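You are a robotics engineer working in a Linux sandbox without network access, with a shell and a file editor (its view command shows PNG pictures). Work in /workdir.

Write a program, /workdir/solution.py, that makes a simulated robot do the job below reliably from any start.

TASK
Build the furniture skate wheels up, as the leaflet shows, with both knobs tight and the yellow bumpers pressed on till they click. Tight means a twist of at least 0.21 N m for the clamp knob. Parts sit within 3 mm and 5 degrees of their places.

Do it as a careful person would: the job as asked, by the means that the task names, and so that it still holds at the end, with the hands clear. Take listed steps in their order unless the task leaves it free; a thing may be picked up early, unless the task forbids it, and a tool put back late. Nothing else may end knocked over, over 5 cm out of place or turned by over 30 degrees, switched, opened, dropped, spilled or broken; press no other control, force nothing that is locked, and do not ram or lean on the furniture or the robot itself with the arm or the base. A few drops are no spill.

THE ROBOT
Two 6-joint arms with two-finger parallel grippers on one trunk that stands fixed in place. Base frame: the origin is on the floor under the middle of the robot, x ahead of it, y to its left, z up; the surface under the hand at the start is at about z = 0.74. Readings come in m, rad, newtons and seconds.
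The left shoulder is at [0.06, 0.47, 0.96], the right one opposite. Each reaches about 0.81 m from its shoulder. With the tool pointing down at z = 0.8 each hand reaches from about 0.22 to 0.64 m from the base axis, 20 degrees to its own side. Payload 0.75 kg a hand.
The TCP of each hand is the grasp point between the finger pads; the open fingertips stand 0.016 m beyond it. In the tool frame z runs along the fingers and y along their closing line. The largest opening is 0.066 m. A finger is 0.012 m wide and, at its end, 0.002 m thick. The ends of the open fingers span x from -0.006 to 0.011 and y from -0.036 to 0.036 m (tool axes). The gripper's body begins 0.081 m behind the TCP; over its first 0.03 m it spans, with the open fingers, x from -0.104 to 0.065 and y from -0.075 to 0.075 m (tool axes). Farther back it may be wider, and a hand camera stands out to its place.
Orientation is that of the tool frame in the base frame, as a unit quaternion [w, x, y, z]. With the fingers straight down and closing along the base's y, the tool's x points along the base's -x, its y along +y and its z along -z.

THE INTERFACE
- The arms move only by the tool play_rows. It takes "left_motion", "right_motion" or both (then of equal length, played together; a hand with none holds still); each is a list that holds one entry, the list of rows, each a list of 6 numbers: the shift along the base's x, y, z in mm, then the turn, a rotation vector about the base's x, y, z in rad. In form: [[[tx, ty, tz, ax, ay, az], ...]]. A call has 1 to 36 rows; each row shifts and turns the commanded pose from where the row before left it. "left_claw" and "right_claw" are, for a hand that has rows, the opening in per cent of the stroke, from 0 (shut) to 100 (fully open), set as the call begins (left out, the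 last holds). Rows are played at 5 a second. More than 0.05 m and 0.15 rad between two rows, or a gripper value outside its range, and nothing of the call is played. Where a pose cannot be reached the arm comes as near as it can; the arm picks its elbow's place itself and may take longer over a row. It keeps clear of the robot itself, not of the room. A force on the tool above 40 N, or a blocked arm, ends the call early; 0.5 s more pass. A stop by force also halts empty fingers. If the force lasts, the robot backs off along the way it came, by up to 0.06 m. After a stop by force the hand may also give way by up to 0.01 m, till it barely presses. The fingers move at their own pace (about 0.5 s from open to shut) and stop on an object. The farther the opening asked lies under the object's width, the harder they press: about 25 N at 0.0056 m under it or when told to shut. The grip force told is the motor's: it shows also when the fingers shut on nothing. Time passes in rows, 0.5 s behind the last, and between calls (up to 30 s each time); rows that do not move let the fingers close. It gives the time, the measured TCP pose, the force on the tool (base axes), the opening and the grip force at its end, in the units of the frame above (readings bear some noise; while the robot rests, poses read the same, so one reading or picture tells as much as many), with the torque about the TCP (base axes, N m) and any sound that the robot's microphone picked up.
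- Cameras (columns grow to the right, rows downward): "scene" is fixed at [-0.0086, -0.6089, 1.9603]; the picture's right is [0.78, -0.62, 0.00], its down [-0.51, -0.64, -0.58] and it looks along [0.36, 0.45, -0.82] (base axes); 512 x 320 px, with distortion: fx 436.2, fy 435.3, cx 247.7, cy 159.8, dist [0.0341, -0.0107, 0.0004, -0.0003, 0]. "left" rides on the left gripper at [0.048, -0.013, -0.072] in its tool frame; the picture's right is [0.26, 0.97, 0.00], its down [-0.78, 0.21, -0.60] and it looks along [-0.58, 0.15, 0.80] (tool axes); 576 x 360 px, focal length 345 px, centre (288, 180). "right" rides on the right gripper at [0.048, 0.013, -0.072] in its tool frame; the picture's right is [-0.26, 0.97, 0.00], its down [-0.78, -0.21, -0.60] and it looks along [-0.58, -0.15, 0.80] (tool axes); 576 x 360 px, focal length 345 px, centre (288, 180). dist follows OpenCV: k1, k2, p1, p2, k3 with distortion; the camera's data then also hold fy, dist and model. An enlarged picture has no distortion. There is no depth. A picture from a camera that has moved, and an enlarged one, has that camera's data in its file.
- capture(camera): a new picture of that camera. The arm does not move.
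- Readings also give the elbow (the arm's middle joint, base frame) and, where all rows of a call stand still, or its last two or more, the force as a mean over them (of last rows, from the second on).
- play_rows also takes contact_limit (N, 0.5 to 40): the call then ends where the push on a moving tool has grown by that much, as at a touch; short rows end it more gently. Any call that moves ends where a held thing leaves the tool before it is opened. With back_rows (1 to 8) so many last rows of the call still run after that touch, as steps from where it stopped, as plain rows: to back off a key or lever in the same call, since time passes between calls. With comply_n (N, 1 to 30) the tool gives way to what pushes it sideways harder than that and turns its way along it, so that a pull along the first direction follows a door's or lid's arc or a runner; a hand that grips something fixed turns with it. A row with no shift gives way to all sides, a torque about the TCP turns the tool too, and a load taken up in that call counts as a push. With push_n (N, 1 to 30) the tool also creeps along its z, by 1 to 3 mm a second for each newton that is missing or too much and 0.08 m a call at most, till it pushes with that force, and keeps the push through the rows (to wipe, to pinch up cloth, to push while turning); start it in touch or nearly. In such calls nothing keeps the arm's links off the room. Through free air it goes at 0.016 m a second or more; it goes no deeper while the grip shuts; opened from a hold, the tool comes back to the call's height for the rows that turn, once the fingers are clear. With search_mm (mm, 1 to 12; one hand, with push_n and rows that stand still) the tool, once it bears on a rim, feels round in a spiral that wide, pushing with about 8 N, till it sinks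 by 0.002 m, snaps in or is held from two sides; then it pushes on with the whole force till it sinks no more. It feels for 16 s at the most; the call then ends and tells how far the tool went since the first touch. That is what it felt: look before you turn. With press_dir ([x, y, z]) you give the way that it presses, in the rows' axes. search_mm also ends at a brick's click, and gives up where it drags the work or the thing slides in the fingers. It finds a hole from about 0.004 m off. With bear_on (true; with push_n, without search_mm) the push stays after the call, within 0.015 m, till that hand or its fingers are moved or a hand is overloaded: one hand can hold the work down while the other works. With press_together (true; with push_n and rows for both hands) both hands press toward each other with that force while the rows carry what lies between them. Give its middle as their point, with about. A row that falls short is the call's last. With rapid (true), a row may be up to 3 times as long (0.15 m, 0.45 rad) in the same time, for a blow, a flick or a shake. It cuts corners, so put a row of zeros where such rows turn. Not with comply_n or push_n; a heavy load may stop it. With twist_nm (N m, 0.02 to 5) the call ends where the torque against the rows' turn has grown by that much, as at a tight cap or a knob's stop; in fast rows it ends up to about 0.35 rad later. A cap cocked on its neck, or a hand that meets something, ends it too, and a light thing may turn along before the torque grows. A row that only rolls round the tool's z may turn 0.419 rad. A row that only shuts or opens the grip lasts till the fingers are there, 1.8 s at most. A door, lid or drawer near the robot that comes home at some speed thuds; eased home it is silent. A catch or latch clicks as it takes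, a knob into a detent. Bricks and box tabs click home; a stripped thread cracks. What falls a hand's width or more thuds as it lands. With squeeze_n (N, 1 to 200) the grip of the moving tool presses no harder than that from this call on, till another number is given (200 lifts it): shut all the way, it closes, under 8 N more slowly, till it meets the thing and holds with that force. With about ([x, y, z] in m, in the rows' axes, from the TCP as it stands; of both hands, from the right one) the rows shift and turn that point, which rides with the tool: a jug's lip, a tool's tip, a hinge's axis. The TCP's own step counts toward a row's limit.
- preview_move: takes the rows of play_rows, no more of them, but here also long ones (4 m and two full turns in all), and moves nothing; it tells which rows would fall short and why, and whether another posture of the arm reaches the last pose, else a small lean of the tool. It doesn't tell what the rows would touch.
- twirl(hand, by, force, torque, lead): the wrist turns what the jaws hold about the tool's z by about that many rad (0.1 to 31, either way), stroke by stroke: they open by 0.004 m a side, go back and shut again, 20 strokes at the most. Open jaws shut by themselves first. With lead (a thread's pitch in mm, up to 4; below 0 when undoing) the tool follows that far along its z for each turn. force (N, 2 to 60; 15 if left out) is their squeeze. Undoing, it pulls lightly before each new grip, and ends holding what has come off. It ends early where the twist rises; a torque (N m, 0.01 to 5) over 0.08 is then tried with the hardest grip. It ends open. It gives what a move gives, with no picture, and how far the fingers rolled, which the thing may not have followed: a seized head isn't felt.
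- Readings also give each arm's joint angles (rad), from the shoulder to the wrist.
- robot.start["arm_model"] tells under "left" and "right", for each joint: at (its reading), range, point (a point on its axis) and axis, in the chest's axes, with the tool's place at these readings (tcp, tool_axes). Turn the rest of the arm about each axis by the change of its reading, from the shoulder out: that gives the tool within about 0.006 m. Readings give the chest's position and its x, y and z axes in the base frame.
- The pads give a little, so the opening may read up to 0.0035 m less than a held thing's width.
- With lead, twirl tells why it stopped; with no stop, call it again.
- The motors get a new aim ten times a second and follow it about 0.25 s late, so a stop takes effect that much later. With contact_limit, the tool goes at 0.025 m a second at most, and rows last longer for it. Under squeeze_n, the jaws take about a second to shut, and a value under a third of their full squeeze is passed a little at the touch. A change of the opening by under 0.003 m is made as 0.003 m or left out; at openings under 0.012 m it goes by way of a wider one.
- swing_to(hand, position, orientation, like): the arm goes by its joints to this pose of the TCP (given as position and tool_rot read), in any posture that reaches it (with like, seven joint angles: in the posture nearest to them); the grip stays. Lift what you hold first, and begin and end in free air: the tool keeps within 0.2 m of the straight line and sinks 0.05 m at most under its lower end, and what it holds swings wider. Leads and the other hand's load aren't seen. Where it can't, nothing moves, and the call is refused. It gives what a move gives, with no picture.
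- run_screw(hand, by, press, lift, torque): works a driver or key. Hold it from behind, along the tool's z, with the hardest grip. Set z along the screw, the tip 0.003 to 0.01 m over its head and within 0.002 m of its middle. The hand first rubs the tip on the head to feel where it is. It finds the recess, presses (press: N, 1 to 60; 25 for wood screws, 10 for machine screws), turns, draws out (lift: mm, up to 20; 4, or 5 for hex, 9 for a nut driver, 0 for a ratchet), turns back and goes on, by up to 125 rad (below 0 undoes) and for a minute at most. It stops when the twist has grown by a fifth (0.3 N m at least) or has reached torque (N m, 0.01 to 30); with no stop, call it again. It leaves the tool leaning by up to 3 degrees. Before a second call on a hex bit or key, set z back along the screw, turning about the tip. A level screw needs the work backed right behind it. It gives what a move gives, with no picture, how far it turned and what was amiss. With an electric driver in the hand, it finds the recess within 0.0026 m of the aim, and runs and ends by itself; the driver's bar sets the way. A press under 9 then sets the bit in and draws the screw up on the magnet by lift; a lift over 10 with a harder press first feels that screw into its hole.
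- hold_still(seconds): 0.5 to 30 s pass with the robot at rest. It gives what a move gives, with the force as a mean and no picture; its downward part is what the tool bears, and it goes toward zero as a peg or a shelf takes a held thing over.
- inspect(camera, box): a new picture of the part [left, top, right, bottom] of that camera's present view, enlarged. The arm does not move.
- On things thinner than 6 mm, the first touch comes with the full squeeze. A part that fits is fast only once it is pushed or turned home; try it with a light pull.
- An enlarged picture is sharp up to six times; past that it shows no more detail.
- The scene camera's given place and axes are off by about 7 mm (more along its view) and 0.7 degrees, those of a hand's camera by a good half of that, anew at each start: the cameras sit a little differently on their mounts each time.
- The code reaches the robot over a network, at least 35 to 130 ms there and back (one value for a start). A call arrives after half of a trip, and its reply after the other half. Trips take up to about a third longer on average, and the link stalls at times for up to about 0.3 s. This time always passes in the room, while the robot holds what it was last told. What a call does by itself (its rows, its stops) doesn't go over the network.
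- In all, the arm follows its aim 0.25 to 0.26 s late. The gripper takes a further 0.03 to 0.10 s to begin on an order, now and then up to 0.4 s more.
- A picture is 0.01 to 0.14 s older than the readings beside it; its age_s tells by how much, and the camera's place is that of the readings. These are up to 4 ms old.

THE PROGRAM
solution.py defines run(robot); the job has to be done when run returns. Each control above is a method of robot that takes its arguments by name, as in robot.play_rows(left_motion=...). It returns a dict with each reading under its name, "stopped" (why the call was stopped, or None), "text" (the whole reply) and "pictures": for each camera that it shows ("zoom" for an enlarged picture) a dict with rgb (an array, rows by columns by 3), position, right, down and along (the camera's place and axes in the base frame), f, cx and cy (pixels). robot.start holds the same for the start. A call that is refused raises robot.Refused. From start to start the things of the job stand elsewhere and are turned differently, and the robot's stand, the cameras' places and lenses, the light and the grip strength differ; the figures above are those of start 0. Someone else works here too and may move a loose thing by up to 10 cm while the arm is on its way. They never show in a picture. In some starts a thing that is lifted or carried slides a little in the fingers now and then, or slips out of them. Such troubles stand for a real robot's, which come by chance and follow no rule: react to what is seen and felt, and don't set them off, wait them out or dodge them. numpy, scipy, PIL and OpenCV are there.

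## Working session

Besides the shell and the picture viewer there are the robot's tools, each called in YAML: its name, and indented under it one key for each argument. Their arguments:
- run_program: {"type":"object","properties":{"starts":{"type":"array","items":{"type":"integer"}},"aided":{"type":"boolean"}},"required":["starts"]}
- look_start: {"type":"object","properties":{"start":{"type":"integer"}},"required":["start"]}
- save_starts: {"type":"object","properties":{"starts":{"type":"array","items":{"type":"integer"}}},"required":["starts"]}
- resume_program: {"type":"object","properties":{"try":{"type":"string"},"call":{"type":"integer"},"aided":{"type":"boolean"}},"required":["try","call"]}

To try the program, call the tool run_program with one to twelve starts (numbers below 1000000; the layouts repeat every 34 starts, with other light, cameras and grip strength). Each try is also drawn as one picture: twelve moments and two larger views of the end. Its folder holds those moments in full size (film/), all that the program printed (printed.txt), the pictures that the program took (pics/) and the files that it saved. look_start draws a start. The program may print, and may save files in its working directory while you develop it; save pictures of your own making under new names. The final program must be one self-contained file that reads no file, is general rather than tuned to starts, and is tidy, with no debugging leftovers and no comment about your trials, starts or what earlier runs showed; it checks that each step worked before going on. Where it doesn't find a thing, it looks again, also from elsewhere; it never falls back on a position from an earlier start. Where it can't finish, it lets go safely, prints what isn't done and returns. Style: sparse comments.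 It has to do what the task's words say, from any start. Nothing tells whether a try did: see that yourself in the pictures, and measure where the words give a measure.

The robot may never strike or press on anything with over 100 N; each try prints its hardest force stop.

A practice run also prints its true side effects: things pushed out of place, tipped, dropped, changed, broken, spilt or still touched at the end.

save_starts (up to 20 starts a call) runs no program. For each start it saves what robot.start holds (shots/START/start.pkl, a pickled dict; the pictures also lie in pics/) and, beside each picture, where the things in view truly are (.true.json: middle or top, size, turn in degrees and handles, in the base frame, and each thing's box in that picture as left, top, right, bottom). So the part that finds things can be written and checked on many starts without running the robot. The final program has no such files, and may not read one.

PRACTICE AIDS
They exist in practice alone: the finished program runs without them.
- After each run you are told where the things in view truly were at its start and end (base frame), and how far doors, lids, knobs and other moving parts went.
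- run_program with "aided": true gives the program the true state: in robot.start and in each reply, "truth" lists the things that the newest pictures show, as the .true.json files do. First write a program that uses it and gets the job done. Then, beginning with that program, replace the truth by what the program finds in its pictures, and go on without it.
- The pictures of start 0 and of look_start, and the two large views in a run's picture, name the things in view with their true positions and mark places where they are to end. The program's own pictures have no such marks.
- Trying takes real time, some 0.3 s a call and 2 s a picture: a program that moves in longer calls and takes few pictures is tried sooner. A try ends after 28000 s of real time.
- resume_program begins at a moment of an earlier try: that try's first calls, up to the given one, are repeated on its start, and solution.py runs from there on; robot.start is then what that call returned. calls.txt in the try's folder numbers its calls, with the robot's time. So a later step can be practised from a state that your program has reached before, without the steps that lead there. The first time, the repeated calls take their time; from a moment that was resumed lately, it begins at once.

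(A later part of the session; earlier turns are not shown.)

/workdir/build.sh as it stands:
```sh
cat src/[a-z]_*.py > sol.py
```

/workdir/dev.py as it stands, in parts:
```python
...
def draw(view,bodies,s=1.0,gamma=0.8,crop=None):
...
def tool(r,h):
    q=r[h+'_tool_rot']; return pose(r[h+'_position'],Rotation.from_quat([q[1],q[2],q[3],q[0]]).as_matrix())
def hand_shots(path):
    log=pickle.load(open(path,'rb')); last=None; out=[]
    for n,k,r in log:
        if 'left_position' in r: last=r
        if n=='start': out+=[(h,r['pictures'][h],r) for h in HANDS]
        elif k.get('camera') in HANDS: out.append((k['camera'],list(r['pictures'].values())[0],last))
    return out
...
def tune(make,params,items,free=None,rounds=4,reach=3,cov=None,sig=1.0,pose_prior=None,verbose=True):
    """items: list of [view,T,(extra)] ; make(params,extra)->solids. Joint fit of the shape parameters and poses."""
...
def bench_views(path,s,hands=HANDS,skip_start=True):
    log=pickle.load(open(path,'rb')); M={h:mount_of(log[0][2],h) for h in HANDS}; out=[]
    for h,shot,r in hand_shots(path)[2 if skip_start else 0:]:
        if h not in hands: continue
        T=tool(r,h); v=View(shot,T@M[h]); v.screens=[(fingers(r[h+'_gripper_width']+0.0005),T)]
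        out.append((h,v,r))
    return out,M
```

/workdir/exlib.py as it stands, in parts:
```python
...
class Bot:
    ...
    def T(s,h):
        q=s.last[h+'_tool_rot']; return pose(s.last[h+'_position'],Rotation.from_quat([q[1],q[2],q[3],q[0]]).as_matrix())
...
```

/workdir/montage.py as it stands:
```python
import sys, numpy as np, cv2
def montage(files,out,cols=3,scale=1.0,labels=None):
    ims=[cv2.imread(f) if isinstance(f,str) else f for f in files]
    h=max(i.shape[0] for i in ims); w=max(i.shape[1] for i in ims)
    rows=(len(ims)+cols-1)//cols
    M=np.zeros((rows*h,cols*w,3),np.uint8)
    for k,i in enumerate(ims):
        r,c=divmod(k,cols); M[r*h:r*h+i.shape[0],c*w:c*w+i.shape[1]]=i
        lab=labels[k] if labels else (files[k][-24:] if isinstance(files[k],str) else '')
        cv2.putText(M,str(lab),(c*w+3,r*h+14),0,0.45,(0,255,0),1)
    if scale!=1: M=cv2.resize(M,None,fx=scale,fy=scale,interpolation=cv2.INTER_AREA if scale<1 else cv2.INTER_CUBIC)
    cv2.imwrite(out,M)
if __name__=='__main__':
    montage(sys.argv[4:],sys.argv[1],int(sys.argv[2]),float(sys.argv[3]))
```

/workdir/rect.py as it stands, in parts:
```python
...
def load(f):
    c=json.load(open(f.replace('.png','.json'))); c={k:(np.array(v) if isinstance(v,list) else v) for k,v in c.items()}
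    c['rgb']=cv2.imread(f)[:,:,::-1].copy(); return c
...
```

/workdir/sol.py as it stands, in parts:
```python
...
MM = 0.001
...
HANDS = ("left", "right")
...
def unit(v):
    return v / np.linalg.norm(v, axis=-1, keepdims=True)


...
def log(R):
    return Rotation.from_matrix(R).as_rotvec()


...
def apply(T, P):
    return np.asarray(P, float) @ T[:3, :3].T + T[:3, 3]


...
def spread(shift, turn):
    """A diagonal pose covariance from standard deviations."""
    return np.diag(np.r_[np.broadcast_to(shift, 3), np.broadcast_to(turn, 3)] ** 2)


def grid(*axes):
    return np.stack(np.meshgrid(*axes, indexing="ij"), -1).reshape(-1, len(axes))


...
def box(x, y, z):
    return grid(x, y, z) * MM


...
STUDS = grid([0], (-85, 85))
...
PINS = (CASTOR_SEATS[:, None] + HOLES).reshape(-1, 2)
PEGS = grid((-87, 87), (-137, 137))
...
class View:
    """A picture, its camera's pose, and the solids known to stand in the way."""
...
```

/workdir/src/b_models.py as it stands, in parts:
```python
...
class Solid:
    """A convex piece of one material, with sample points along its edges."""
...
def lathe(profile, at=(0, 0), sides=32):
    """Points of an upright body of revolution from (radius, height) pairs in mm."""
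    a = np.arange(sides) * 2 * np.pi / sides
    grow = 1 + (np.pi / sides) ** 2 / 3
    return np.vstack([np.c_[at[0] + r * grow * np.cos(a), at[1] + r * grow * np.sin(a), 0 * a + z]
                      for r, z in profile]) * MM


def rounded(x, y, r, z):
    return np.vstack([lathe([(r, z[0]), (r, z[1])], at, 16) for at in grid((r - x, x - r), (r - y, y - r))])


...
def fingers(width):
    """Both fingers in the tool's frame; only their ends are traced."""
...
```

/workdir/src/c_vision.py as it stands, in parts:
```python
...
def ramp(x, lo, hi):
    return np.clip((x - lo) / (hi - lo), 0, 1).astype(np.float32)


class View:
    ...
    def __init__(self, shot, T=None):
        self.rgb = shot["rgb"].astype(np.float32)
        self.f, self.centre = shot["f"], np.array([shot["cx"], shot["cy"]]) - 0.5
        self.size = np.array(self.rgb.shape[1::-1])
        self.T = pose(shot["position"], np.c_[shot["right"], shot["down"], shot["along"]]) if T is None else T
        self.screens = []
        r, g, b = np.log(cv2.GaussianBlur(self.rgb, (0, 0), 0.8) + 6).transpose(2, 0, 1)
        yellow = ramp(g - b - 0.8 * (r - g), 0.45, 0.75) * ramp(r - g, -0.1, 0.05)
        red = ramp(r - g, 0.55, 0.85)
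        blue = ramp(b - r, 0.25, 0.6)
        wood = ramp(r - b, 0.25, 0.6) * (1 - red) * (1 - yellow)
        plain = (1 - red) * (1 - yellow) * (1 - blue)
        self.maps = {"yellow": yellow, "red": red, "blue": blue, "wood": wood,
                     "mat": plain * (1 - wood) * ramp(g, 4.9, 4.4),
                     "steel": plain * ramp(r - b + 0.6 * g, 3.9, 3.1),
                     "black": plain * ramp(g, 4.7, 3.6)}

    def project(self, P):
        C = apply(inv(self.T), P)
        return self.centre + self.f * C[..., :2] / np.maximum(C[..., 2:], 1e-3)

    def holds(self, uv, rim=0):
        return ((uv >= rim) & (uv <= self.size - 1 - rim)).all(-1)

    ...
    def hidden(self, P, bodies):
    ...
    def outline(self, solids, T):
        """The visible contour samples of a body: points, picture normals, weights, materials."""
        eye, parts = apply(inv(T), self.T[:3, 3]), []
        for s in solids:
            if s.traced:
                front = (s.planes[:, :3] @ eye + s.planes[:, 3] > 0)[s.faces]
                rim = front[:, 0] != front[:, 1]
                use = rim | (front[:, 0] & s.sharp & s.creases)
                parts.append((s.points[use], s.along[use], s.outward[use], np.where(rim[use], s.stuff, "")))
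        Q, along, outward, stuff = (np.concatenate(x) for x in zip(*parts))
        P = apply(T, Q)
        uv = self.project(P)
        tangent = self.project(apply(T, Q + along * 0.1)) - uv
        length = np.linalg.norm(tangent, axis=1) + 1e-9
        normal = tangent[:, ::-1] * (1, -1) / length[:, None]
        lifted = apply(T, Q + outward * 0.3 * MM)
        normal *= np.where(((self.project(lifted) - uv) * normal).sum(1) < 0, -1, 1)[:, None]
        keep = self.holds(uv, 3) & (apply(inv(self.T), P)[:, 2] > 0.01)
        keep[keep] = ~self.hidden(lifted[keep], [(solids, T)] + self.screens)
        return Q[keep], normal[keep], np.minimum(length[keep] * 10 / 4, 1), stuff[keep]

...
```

View /workdir/v/m.png

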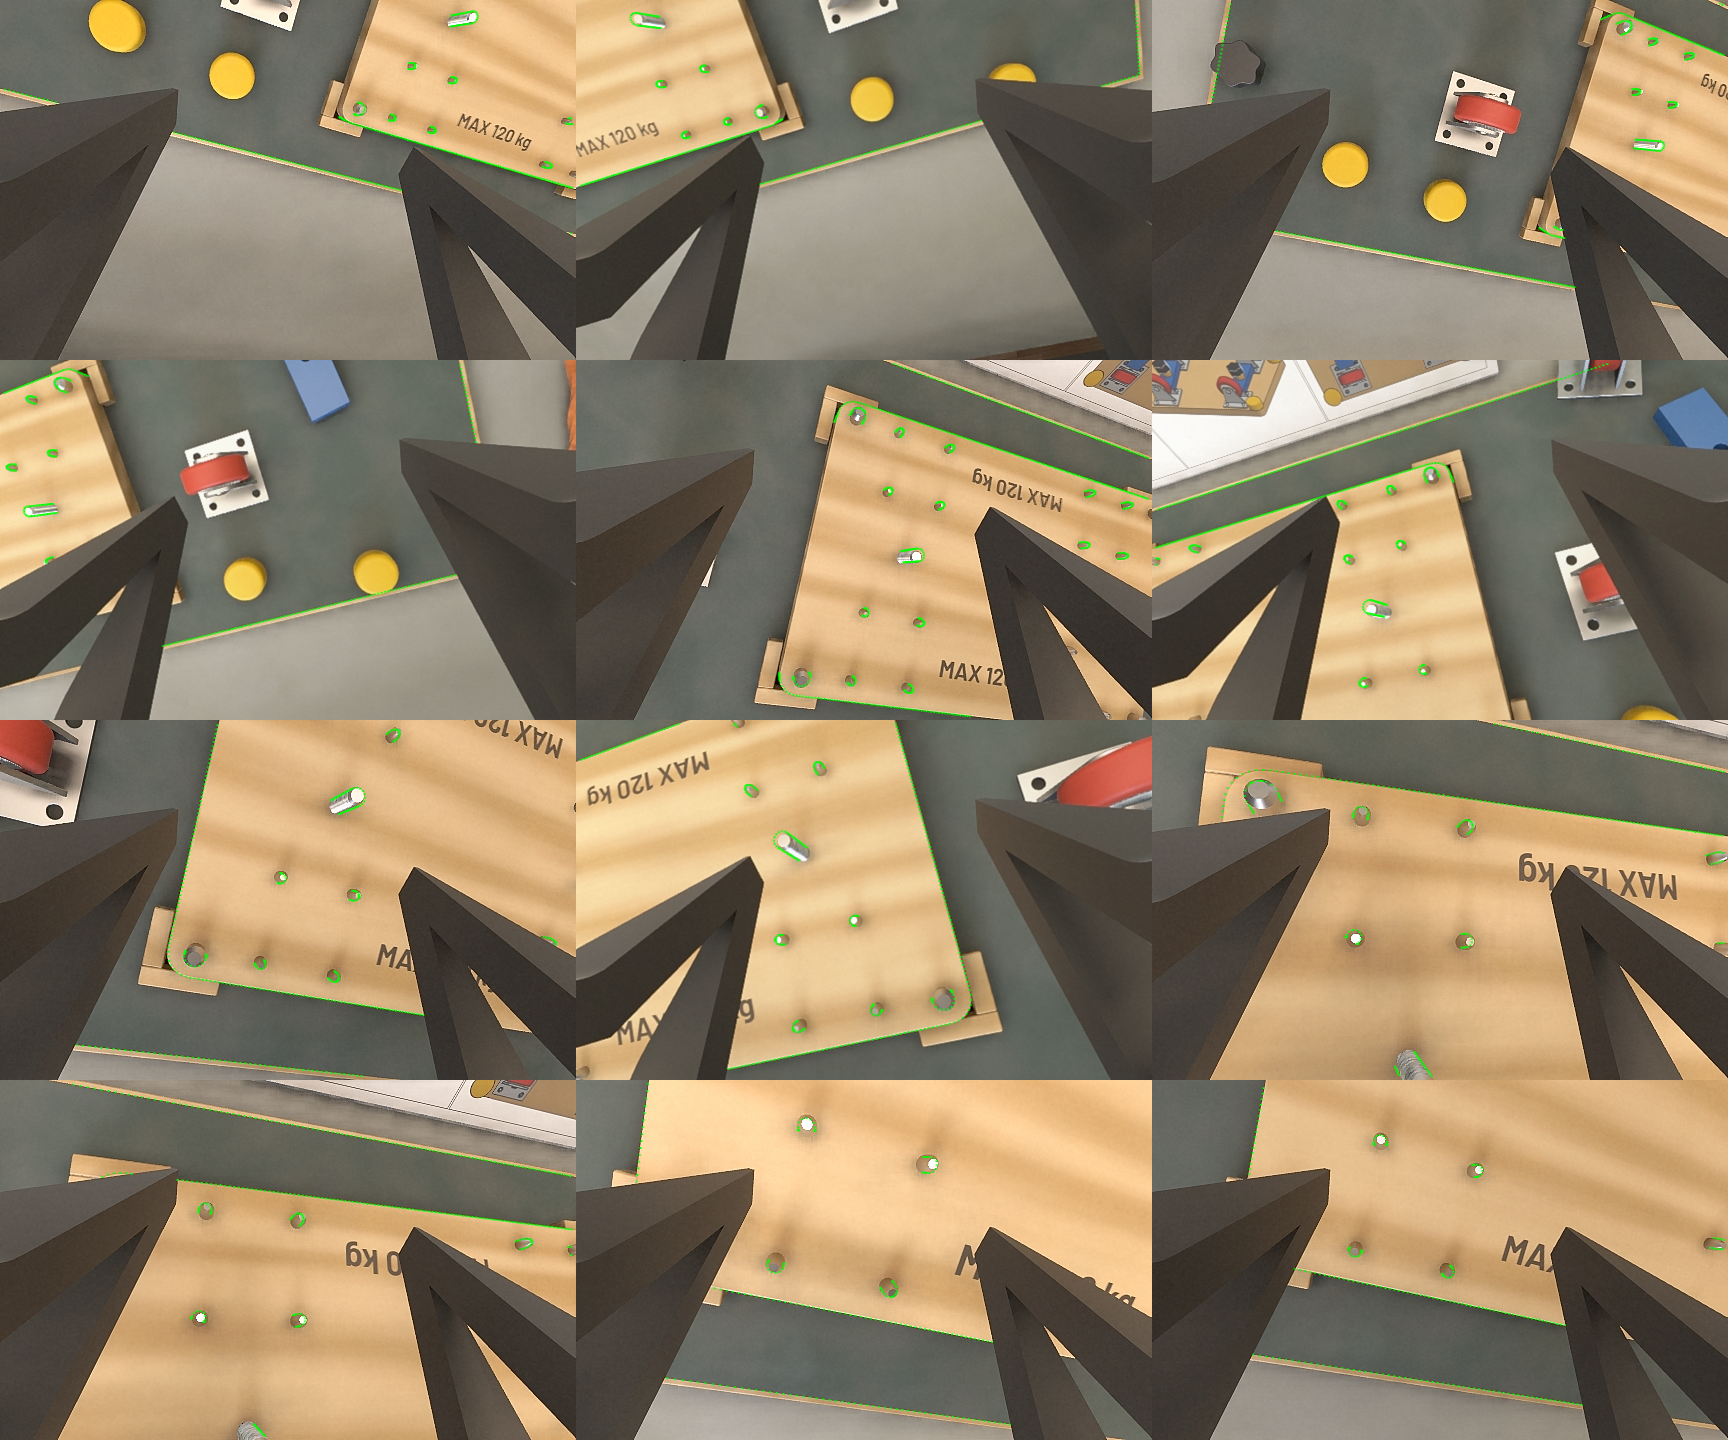

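```bash
cd /workdir; python3 - <<'EOF'
s=open('/workdir/src/c_vision.py').read()
s=s.replace('''        keep[keep] = ~self.hidden(lifted[keep], [(solids, T)] + self.screens)''','''        clear = lifted + unit(self.T[:3, 3] - P) * MM
        keep[keep] = ~self.hidden(clear[keep], [(solids, T)] + self.screens)''')
s=s.replace("outward * 0.3 * MM","outward * 0.15 * MM")
open('/workdir/src/c_vision.py','w').write(s)
EOF
sh build.sh
cat > t.py <<'EOF'
from dev import *
V,M=bench_views('runs/008_start11/log.pkl',11)
res=pickle.load(open('v/res8.pkl','rb')); ims=[]
for k in (4,6,7,8,9,10,11,12,13,14,16,21):
    h,v,r=V[k]; T=res[k]; n=0
    P=apply(T,np.c_[np.vstack([PEGS,STUDS,PINS])*MM,np.r_[[6]*4,[16]*2,[4]*16]*MM]); uv=v.project(P)
    ok=v.holds(uv,25)&~v.hidden(P,v.screens)
    for u in uv[ok][:4]:
        ims.append(draw(v,[],4,1.0,(u[0]-22,u[1]-22,u[0]+22,u[1]+22)))
montage(ims,'v/m.png',9)
EOF
python3 t.py
```

```text
(no output)
```

View /workdir/v/m.png

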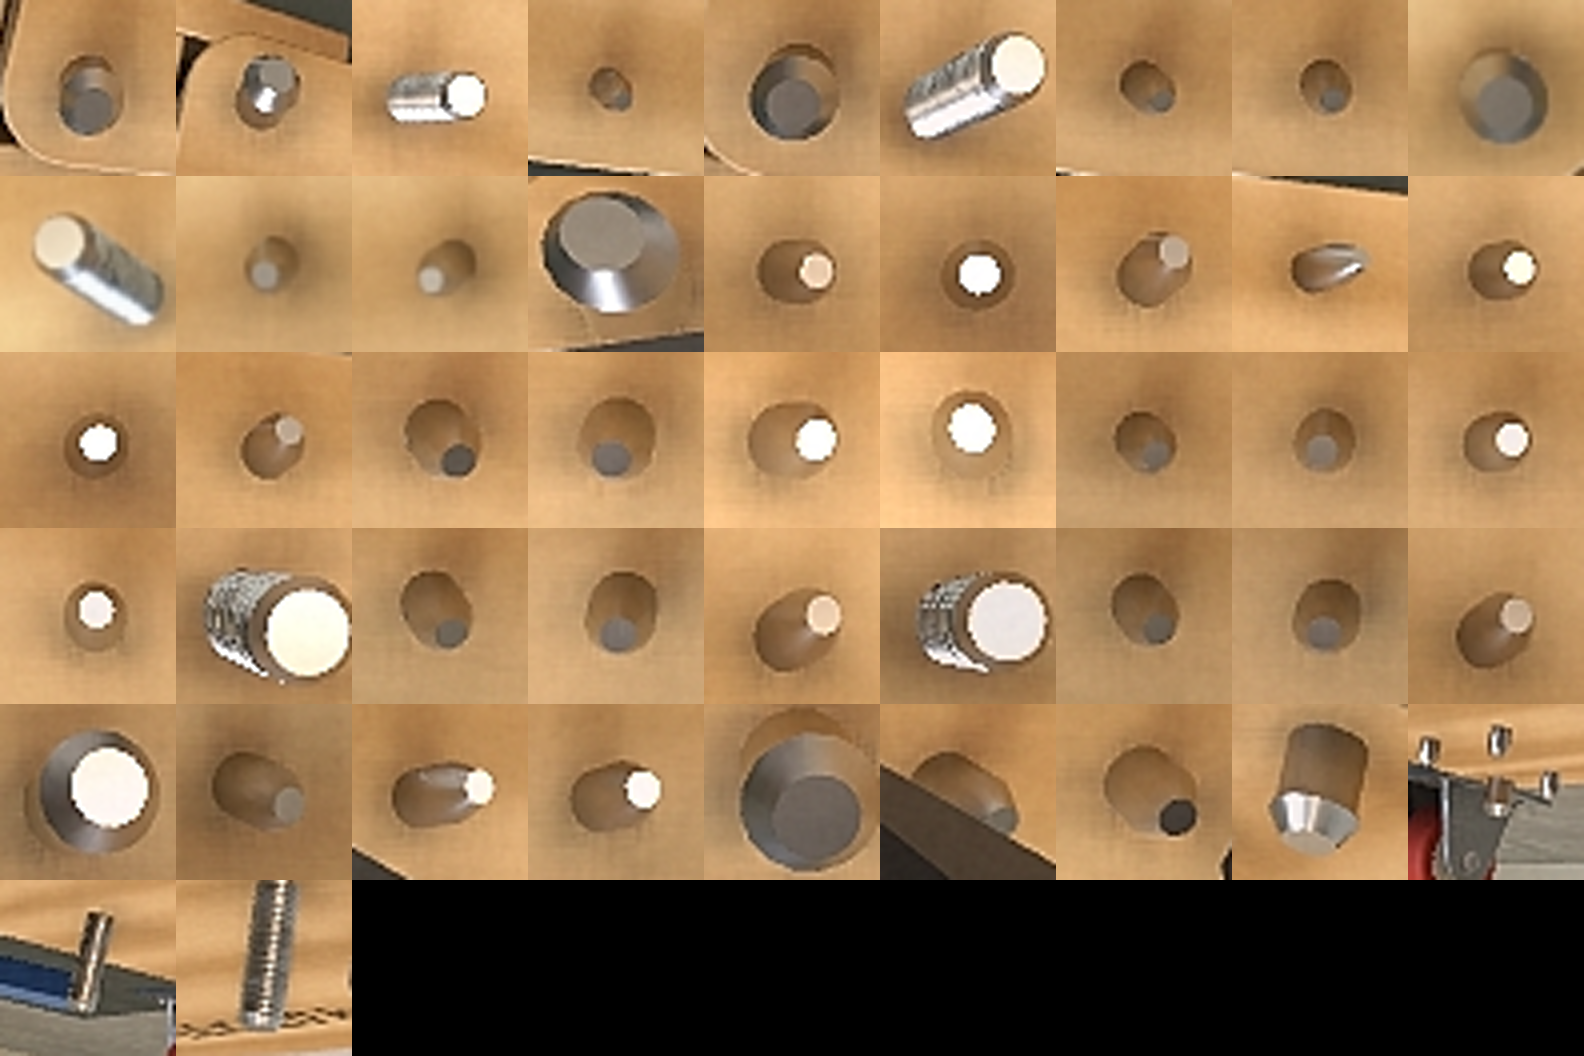

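```bash
cd /workdir; python3 - <<'EOF'
s=open('/workdir/src/c_vision.py').read()
s=s.replace('''"steel": plain * ramp(r - b + 0.6 * g, 3.9, 3.1),''','''"steel": plain * ramp(r - b, 0.7, 0.2), "shade": -2.5 * g,''')
open('/workdir/src/c_vision.py','w').write(s)
EOF
sh build.sh
cat > t.py <<'EOF'
from dev import *
V,M=bench_views('runs/008_start11/log.pkl',11)
res=pickle.load(open('v/res8.pkl','rb'))
def post(at,r,h,rt,ht,sides):
    return [Solid(lathe([(r,0),(r,h),(rt,ht-0.3)],at,sides),'shade',where=lambda P:P[:,2]<(ht-0.5)*MM),Solid(lathe([(rt,ht-0.3),(rt,ht)],at,sides),'steel')]
def make(p,ex):
    pins=(grid((-p['cx'],p['cx']),(-p['cy'],p['cy']))[:,None]+grid((-p['hx'],p['hx']),(-p['hy'],p['hy']))).reshape(-1,2)
    S=[Solid(rounded(p['X'],150,12,(-p['th'],0)),'wood',2*MM)]
    for at in pins: S+=post(at,p['pr'],p['ph'],p['prt'],p['pH'],12)
    for at in grid((-p['gx'],p['gx']),(-p['gy'],p['gy'])): S+=post(at,p['gr'],p['gh'],p['grt'],p['gH'],16)
    for at in grid([0],(-p['sy'],p['sy'])): S+=post(at,p['sr'],p['sH']-1,p['srt'],p['sH'],16)
    z=-p['th']
    S+=[Solid(box((-p['bx'],p['bx']),(-p['by'],p['by']),(z-0.1,z)),'mat',3*MM)]
    S+=[Solid(box((sx * a, sx * b), (sy * c, sy * d), (-18, -8)), "wood", traced=False) for sx, sy in grid((-1, 1), (-1, 1)) for a, b, c, d in ((101, 111, 121, 161), (71, 101, 151, 161))]
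    return S
p=dict(X=100,th=18,cx=64,cy=85,hx=22,hy=20,pr=2.5,ph=4,prt=1.25,pH=8.5,gx=87,gy=137,gr=5,gh=10,grt=3,gH=13,sy=85,sr=4,srt=3.2,sH=28,bx=151,by=436)
items=[[V[k][1],res[k]] for k in range(len(V)) if k not in (15,20,21,22)]
tune(make,p,items,rounds=6,cov=spread(0.005,0.03))
pickle.dump((p,[it[1] for it in items]),open('v/res8b.pkl','wb'))
S=make(p,0)
montage([draw(items[k][0],[(S,items[k][1])],1.5) for k in (2,4,8,10,12,14)],'v/m.png',2)
EOF
time python3 t.py
```

```text
rms 0.44 share 0.77 X=99.88±0.11 th=17.74±0.27 cx=64.14±0.08 cy=85.16±0.07 hx=22.03±0.03 hy=20.04±0.03 pr=2.91±0.03 ph=3.91±0.35 prt=1.42±0.03 pH=8.15±0.11 gx=87.16±0.12 gy=137.25±0.07 gr=4.73±0.06 gh=9.98±0.31 grt=3.08±0.06 gH=12.58±0.26 sy=85.28±0.12 sr=3.84±0.06 srt=2.98±0.06 sH=26.95±0.31 bx=149.73±0.28 by=435.29±0.79
rms 0.28 share 0.85 X=99.91±0.08 th=17.90±0.22 cx=64.22±0.06 cy=85.25±0.06 hx=22.06±0.02 hy=20.05±0.02 pr=2.99±0.02 ph=4.85±0.16 prt=1.49±0.02 pH=8.13±0.09 gx=87.33±0.10 gy=137.40±0.06 gr=4.60±0.05 gh=10.18±0.29 grt=3.13±0.06 gH=12.48±0.23 sy=85.27±0.10 sr=3.82±0.05 srt=3.01±0.05 sH=26.04±0.25 bx=149.45±0.19 by=435.36±0.68
real	0m53.368s
user	0m53.018s
sys	0m0.505s
```

View /workdir/v/m.png

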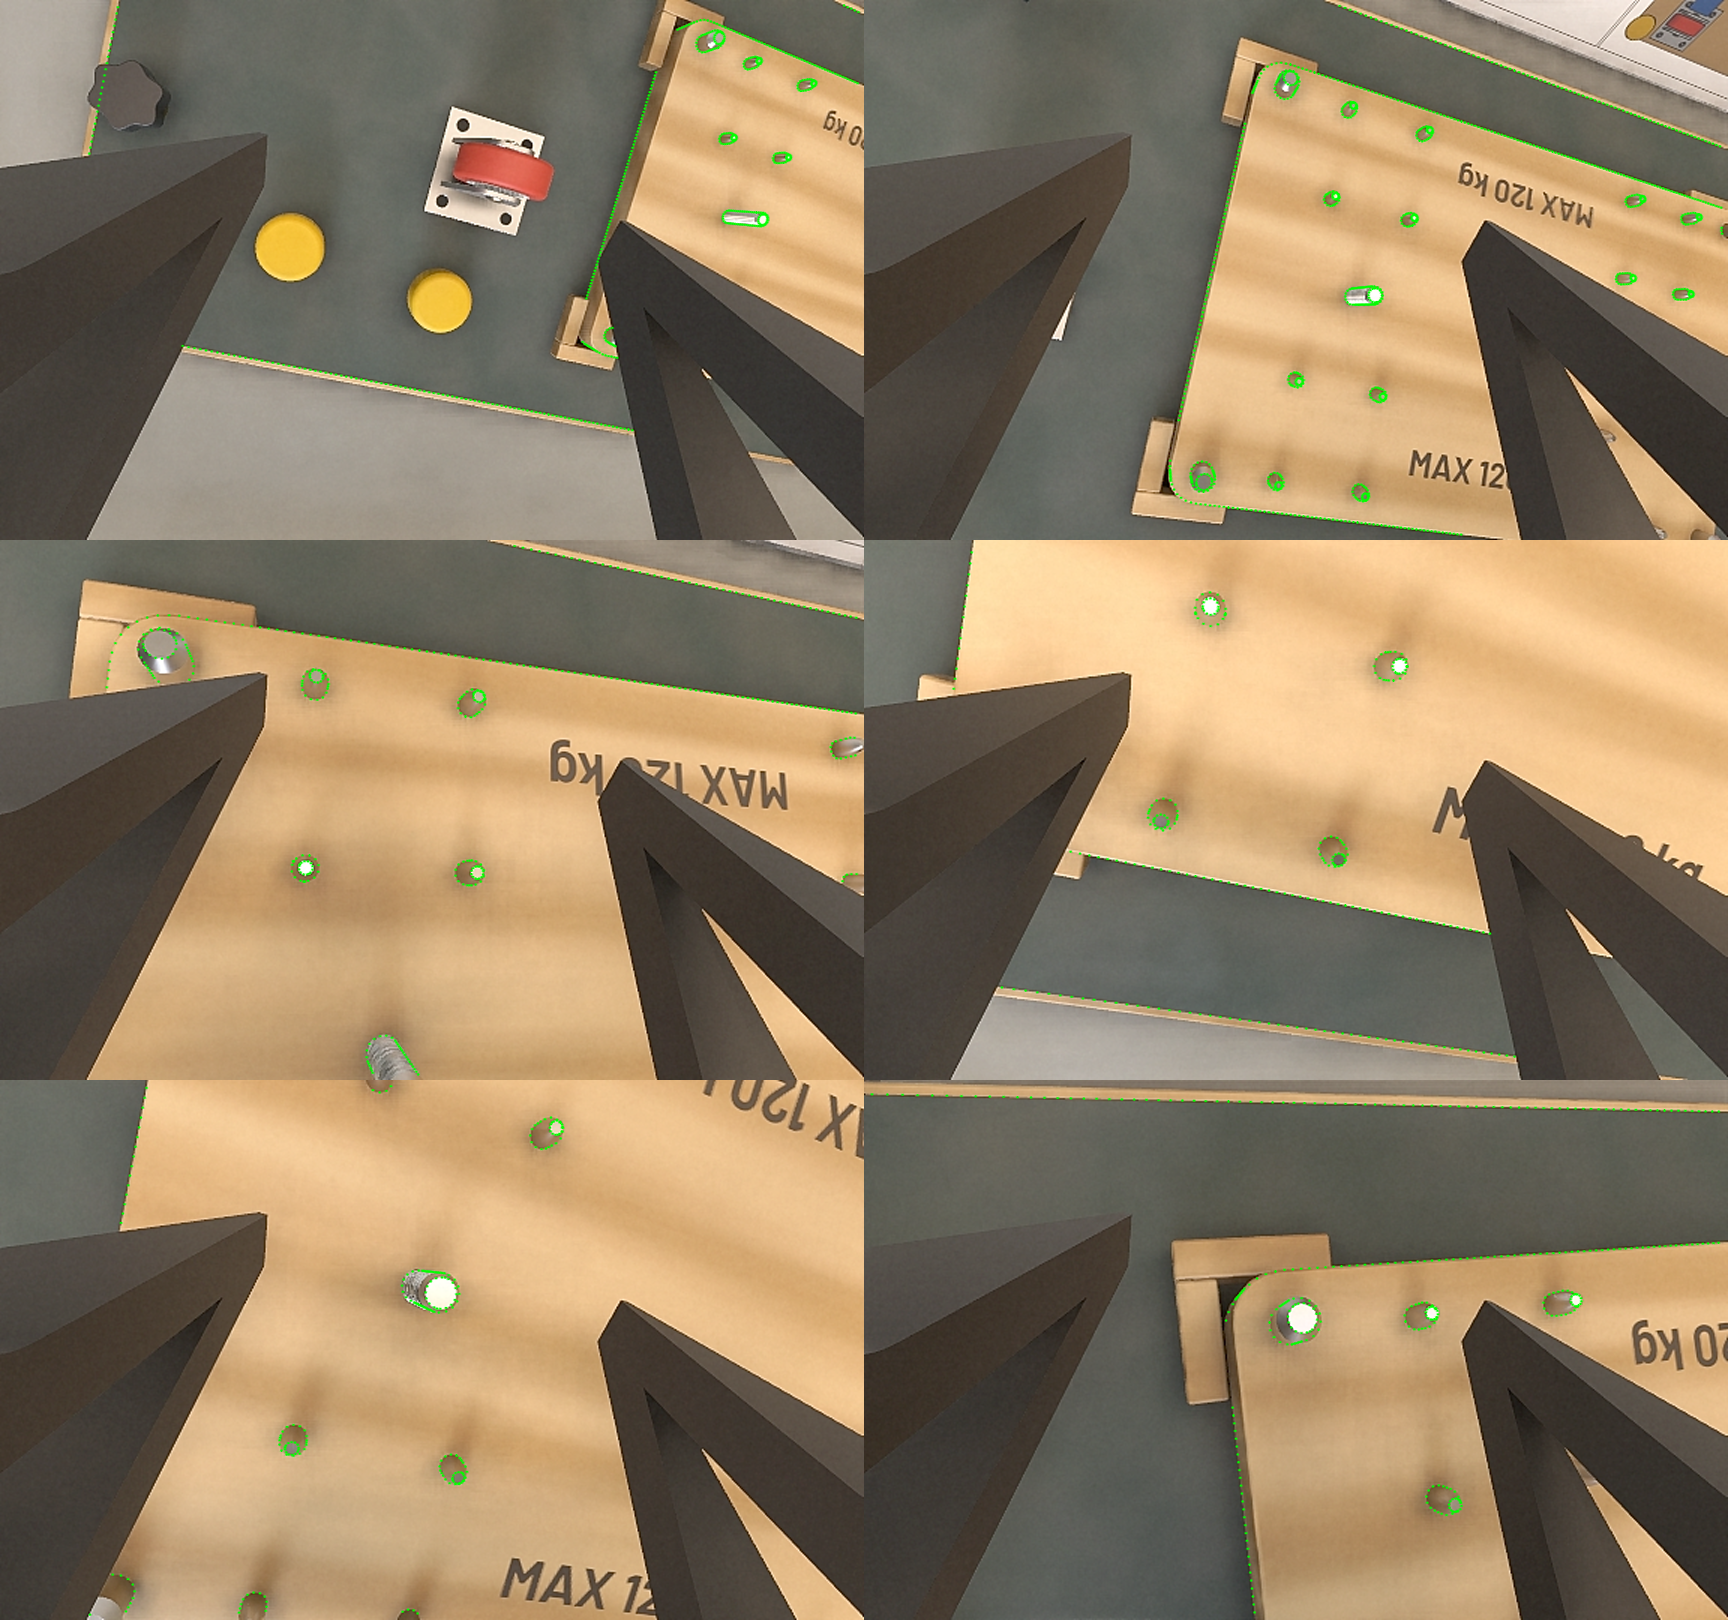

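```bash
cd /workdir; P=runs/005_start11/pics; python3 montage.py v/m.png 3 1.0 $P/011_zoom.png $P/017_zoom.png $P/023_zoom.png $P/026_zoom.png $P/014_right.png $P/019_right.png runs/008_start11/pics/049_left.png runs/008_start11/pics/050_zoom.png runs/008_start11/pics/046_zoom.png
```

```text
(no output)
```

View /workdir/v/m.png

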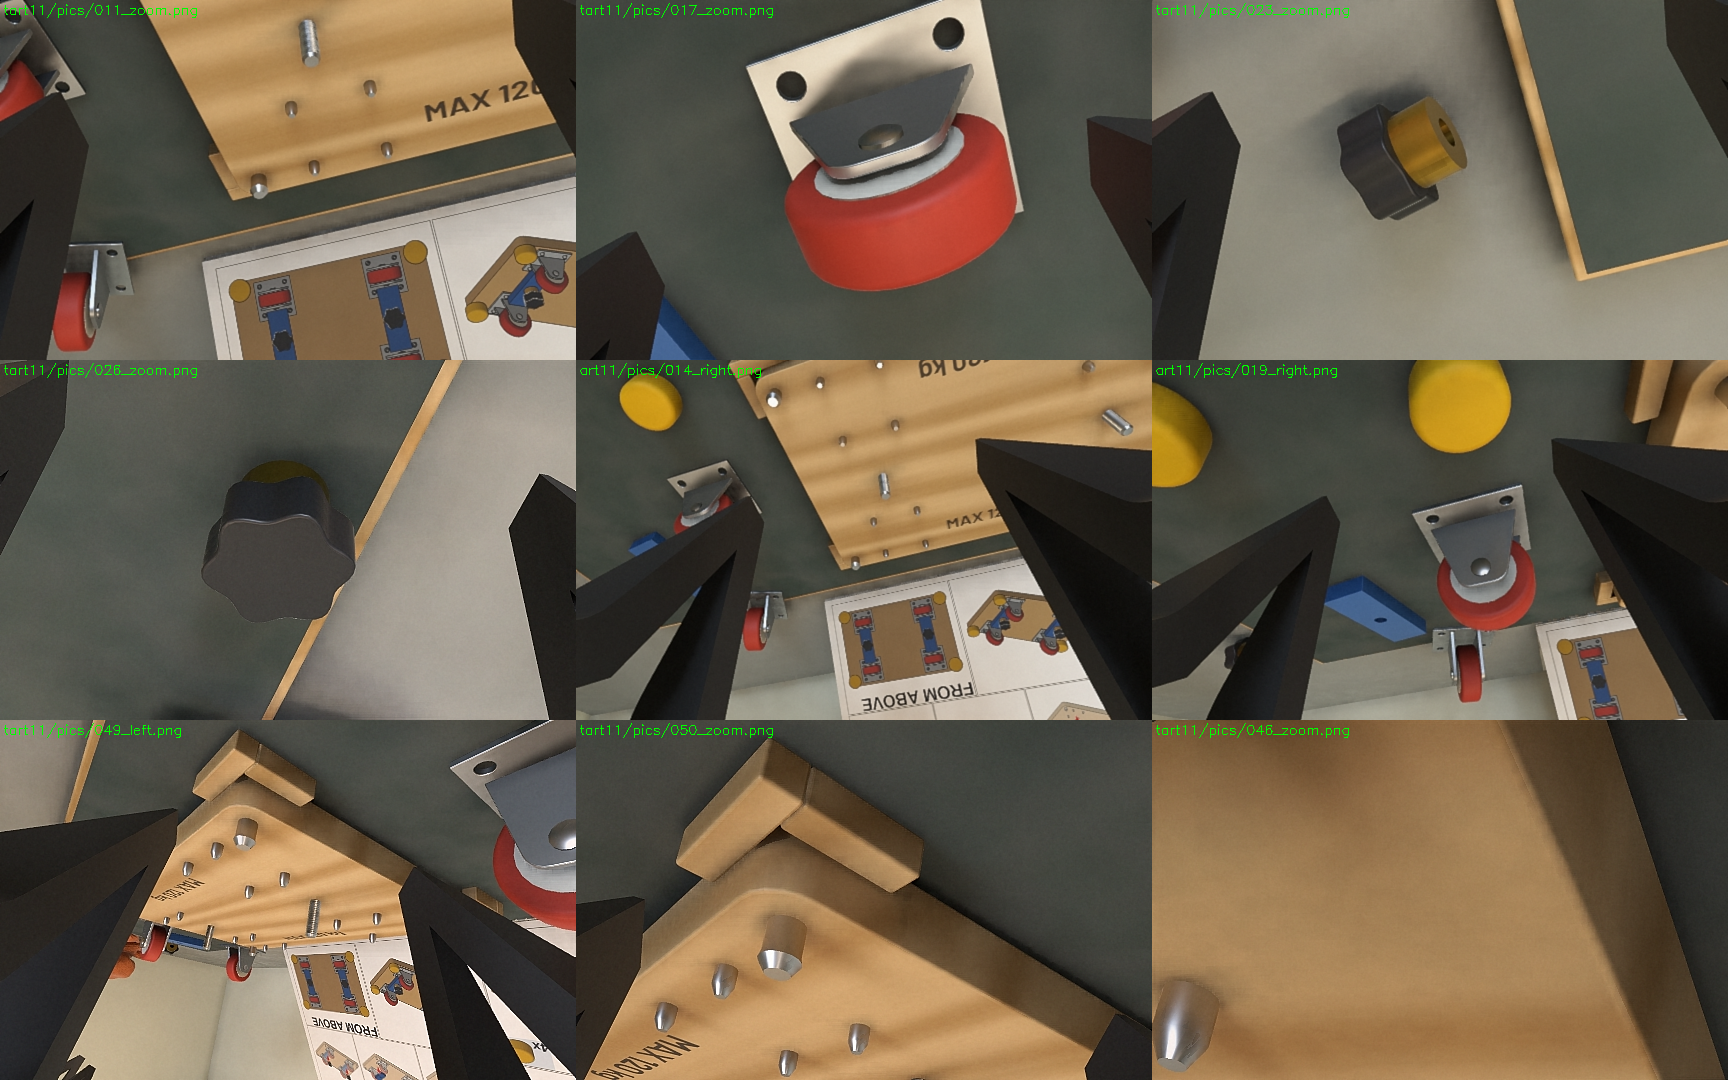

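```bash
cd /workdir; cat > t.py <<'EOF'
from dev import *
ims=[];ims2=[]
for s in range(36):
    d=pickle.load(open(f'shots/{s}/start.pkl','rb'))
    for h in HANDS:
        for t in json.load(open(f'shots/{s}/pics/000_{h}.true.json'))['things']:
            if t['name']=='clamp knob' and 'box' in t:
                b=t['box']; c=((b[0]+b[2])//2,(b[1]+b[3])//2)
                if not(30<c[0]<546 and 30<c[1]<330): continue
                v=View(d['pictures'][h]); 
                ims.append(draw(v,[],2,0.8,(c[0]-30,c[1]-30,c[0]+30,c[1]+30)))
for f in glob.glob('runs/007*/log.pkl')+glob.glob('runs/005*/log.pkl')+glob.glob('runs/008*/log.pkl'):
    s=int(f.split('start')[1].split('/')[0])
    K=set()
    for c in ['scene','left','right']:
        K|={tuple(t['centre']) for t in json.load(open(f'shots/{s}/pics/000_{c}.true.json'))['things'] if t['name']=='clamp knob'}
    for h,shot,r in hand_shots(f)[2:]:
        v=View(shot); v.screens=[(fingers(0.066),tool(r,h))]
        for k in K:
            c=v.project(np.array(k))
            if v.holds(c,40) and not v.hidden(np.array([k]),v.screens)[0] and v.f<400: ims.append(draw(v,[],1,0.8,(c[0]-60,c[1]-60,c[0]+60,c[1]+60)))
print(len(ims))
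def chroma(im):
    b,g,r=np.log(cv2.GaussianBlur(im.astype(np.float32),(0,0),2)+6).transpose(2,0,1)
    c=g-(r+b)/2
    return cv2.cvtColor(np.clip(128+c*1200,0,255).astype(np.uint8),cv2.COLOR_GRAY2BGR)
montage([np.vstack([i,chroma(i)]) for i in ims],'v/m.png',14)
EOF
python3 t.py
```

```text
68
```

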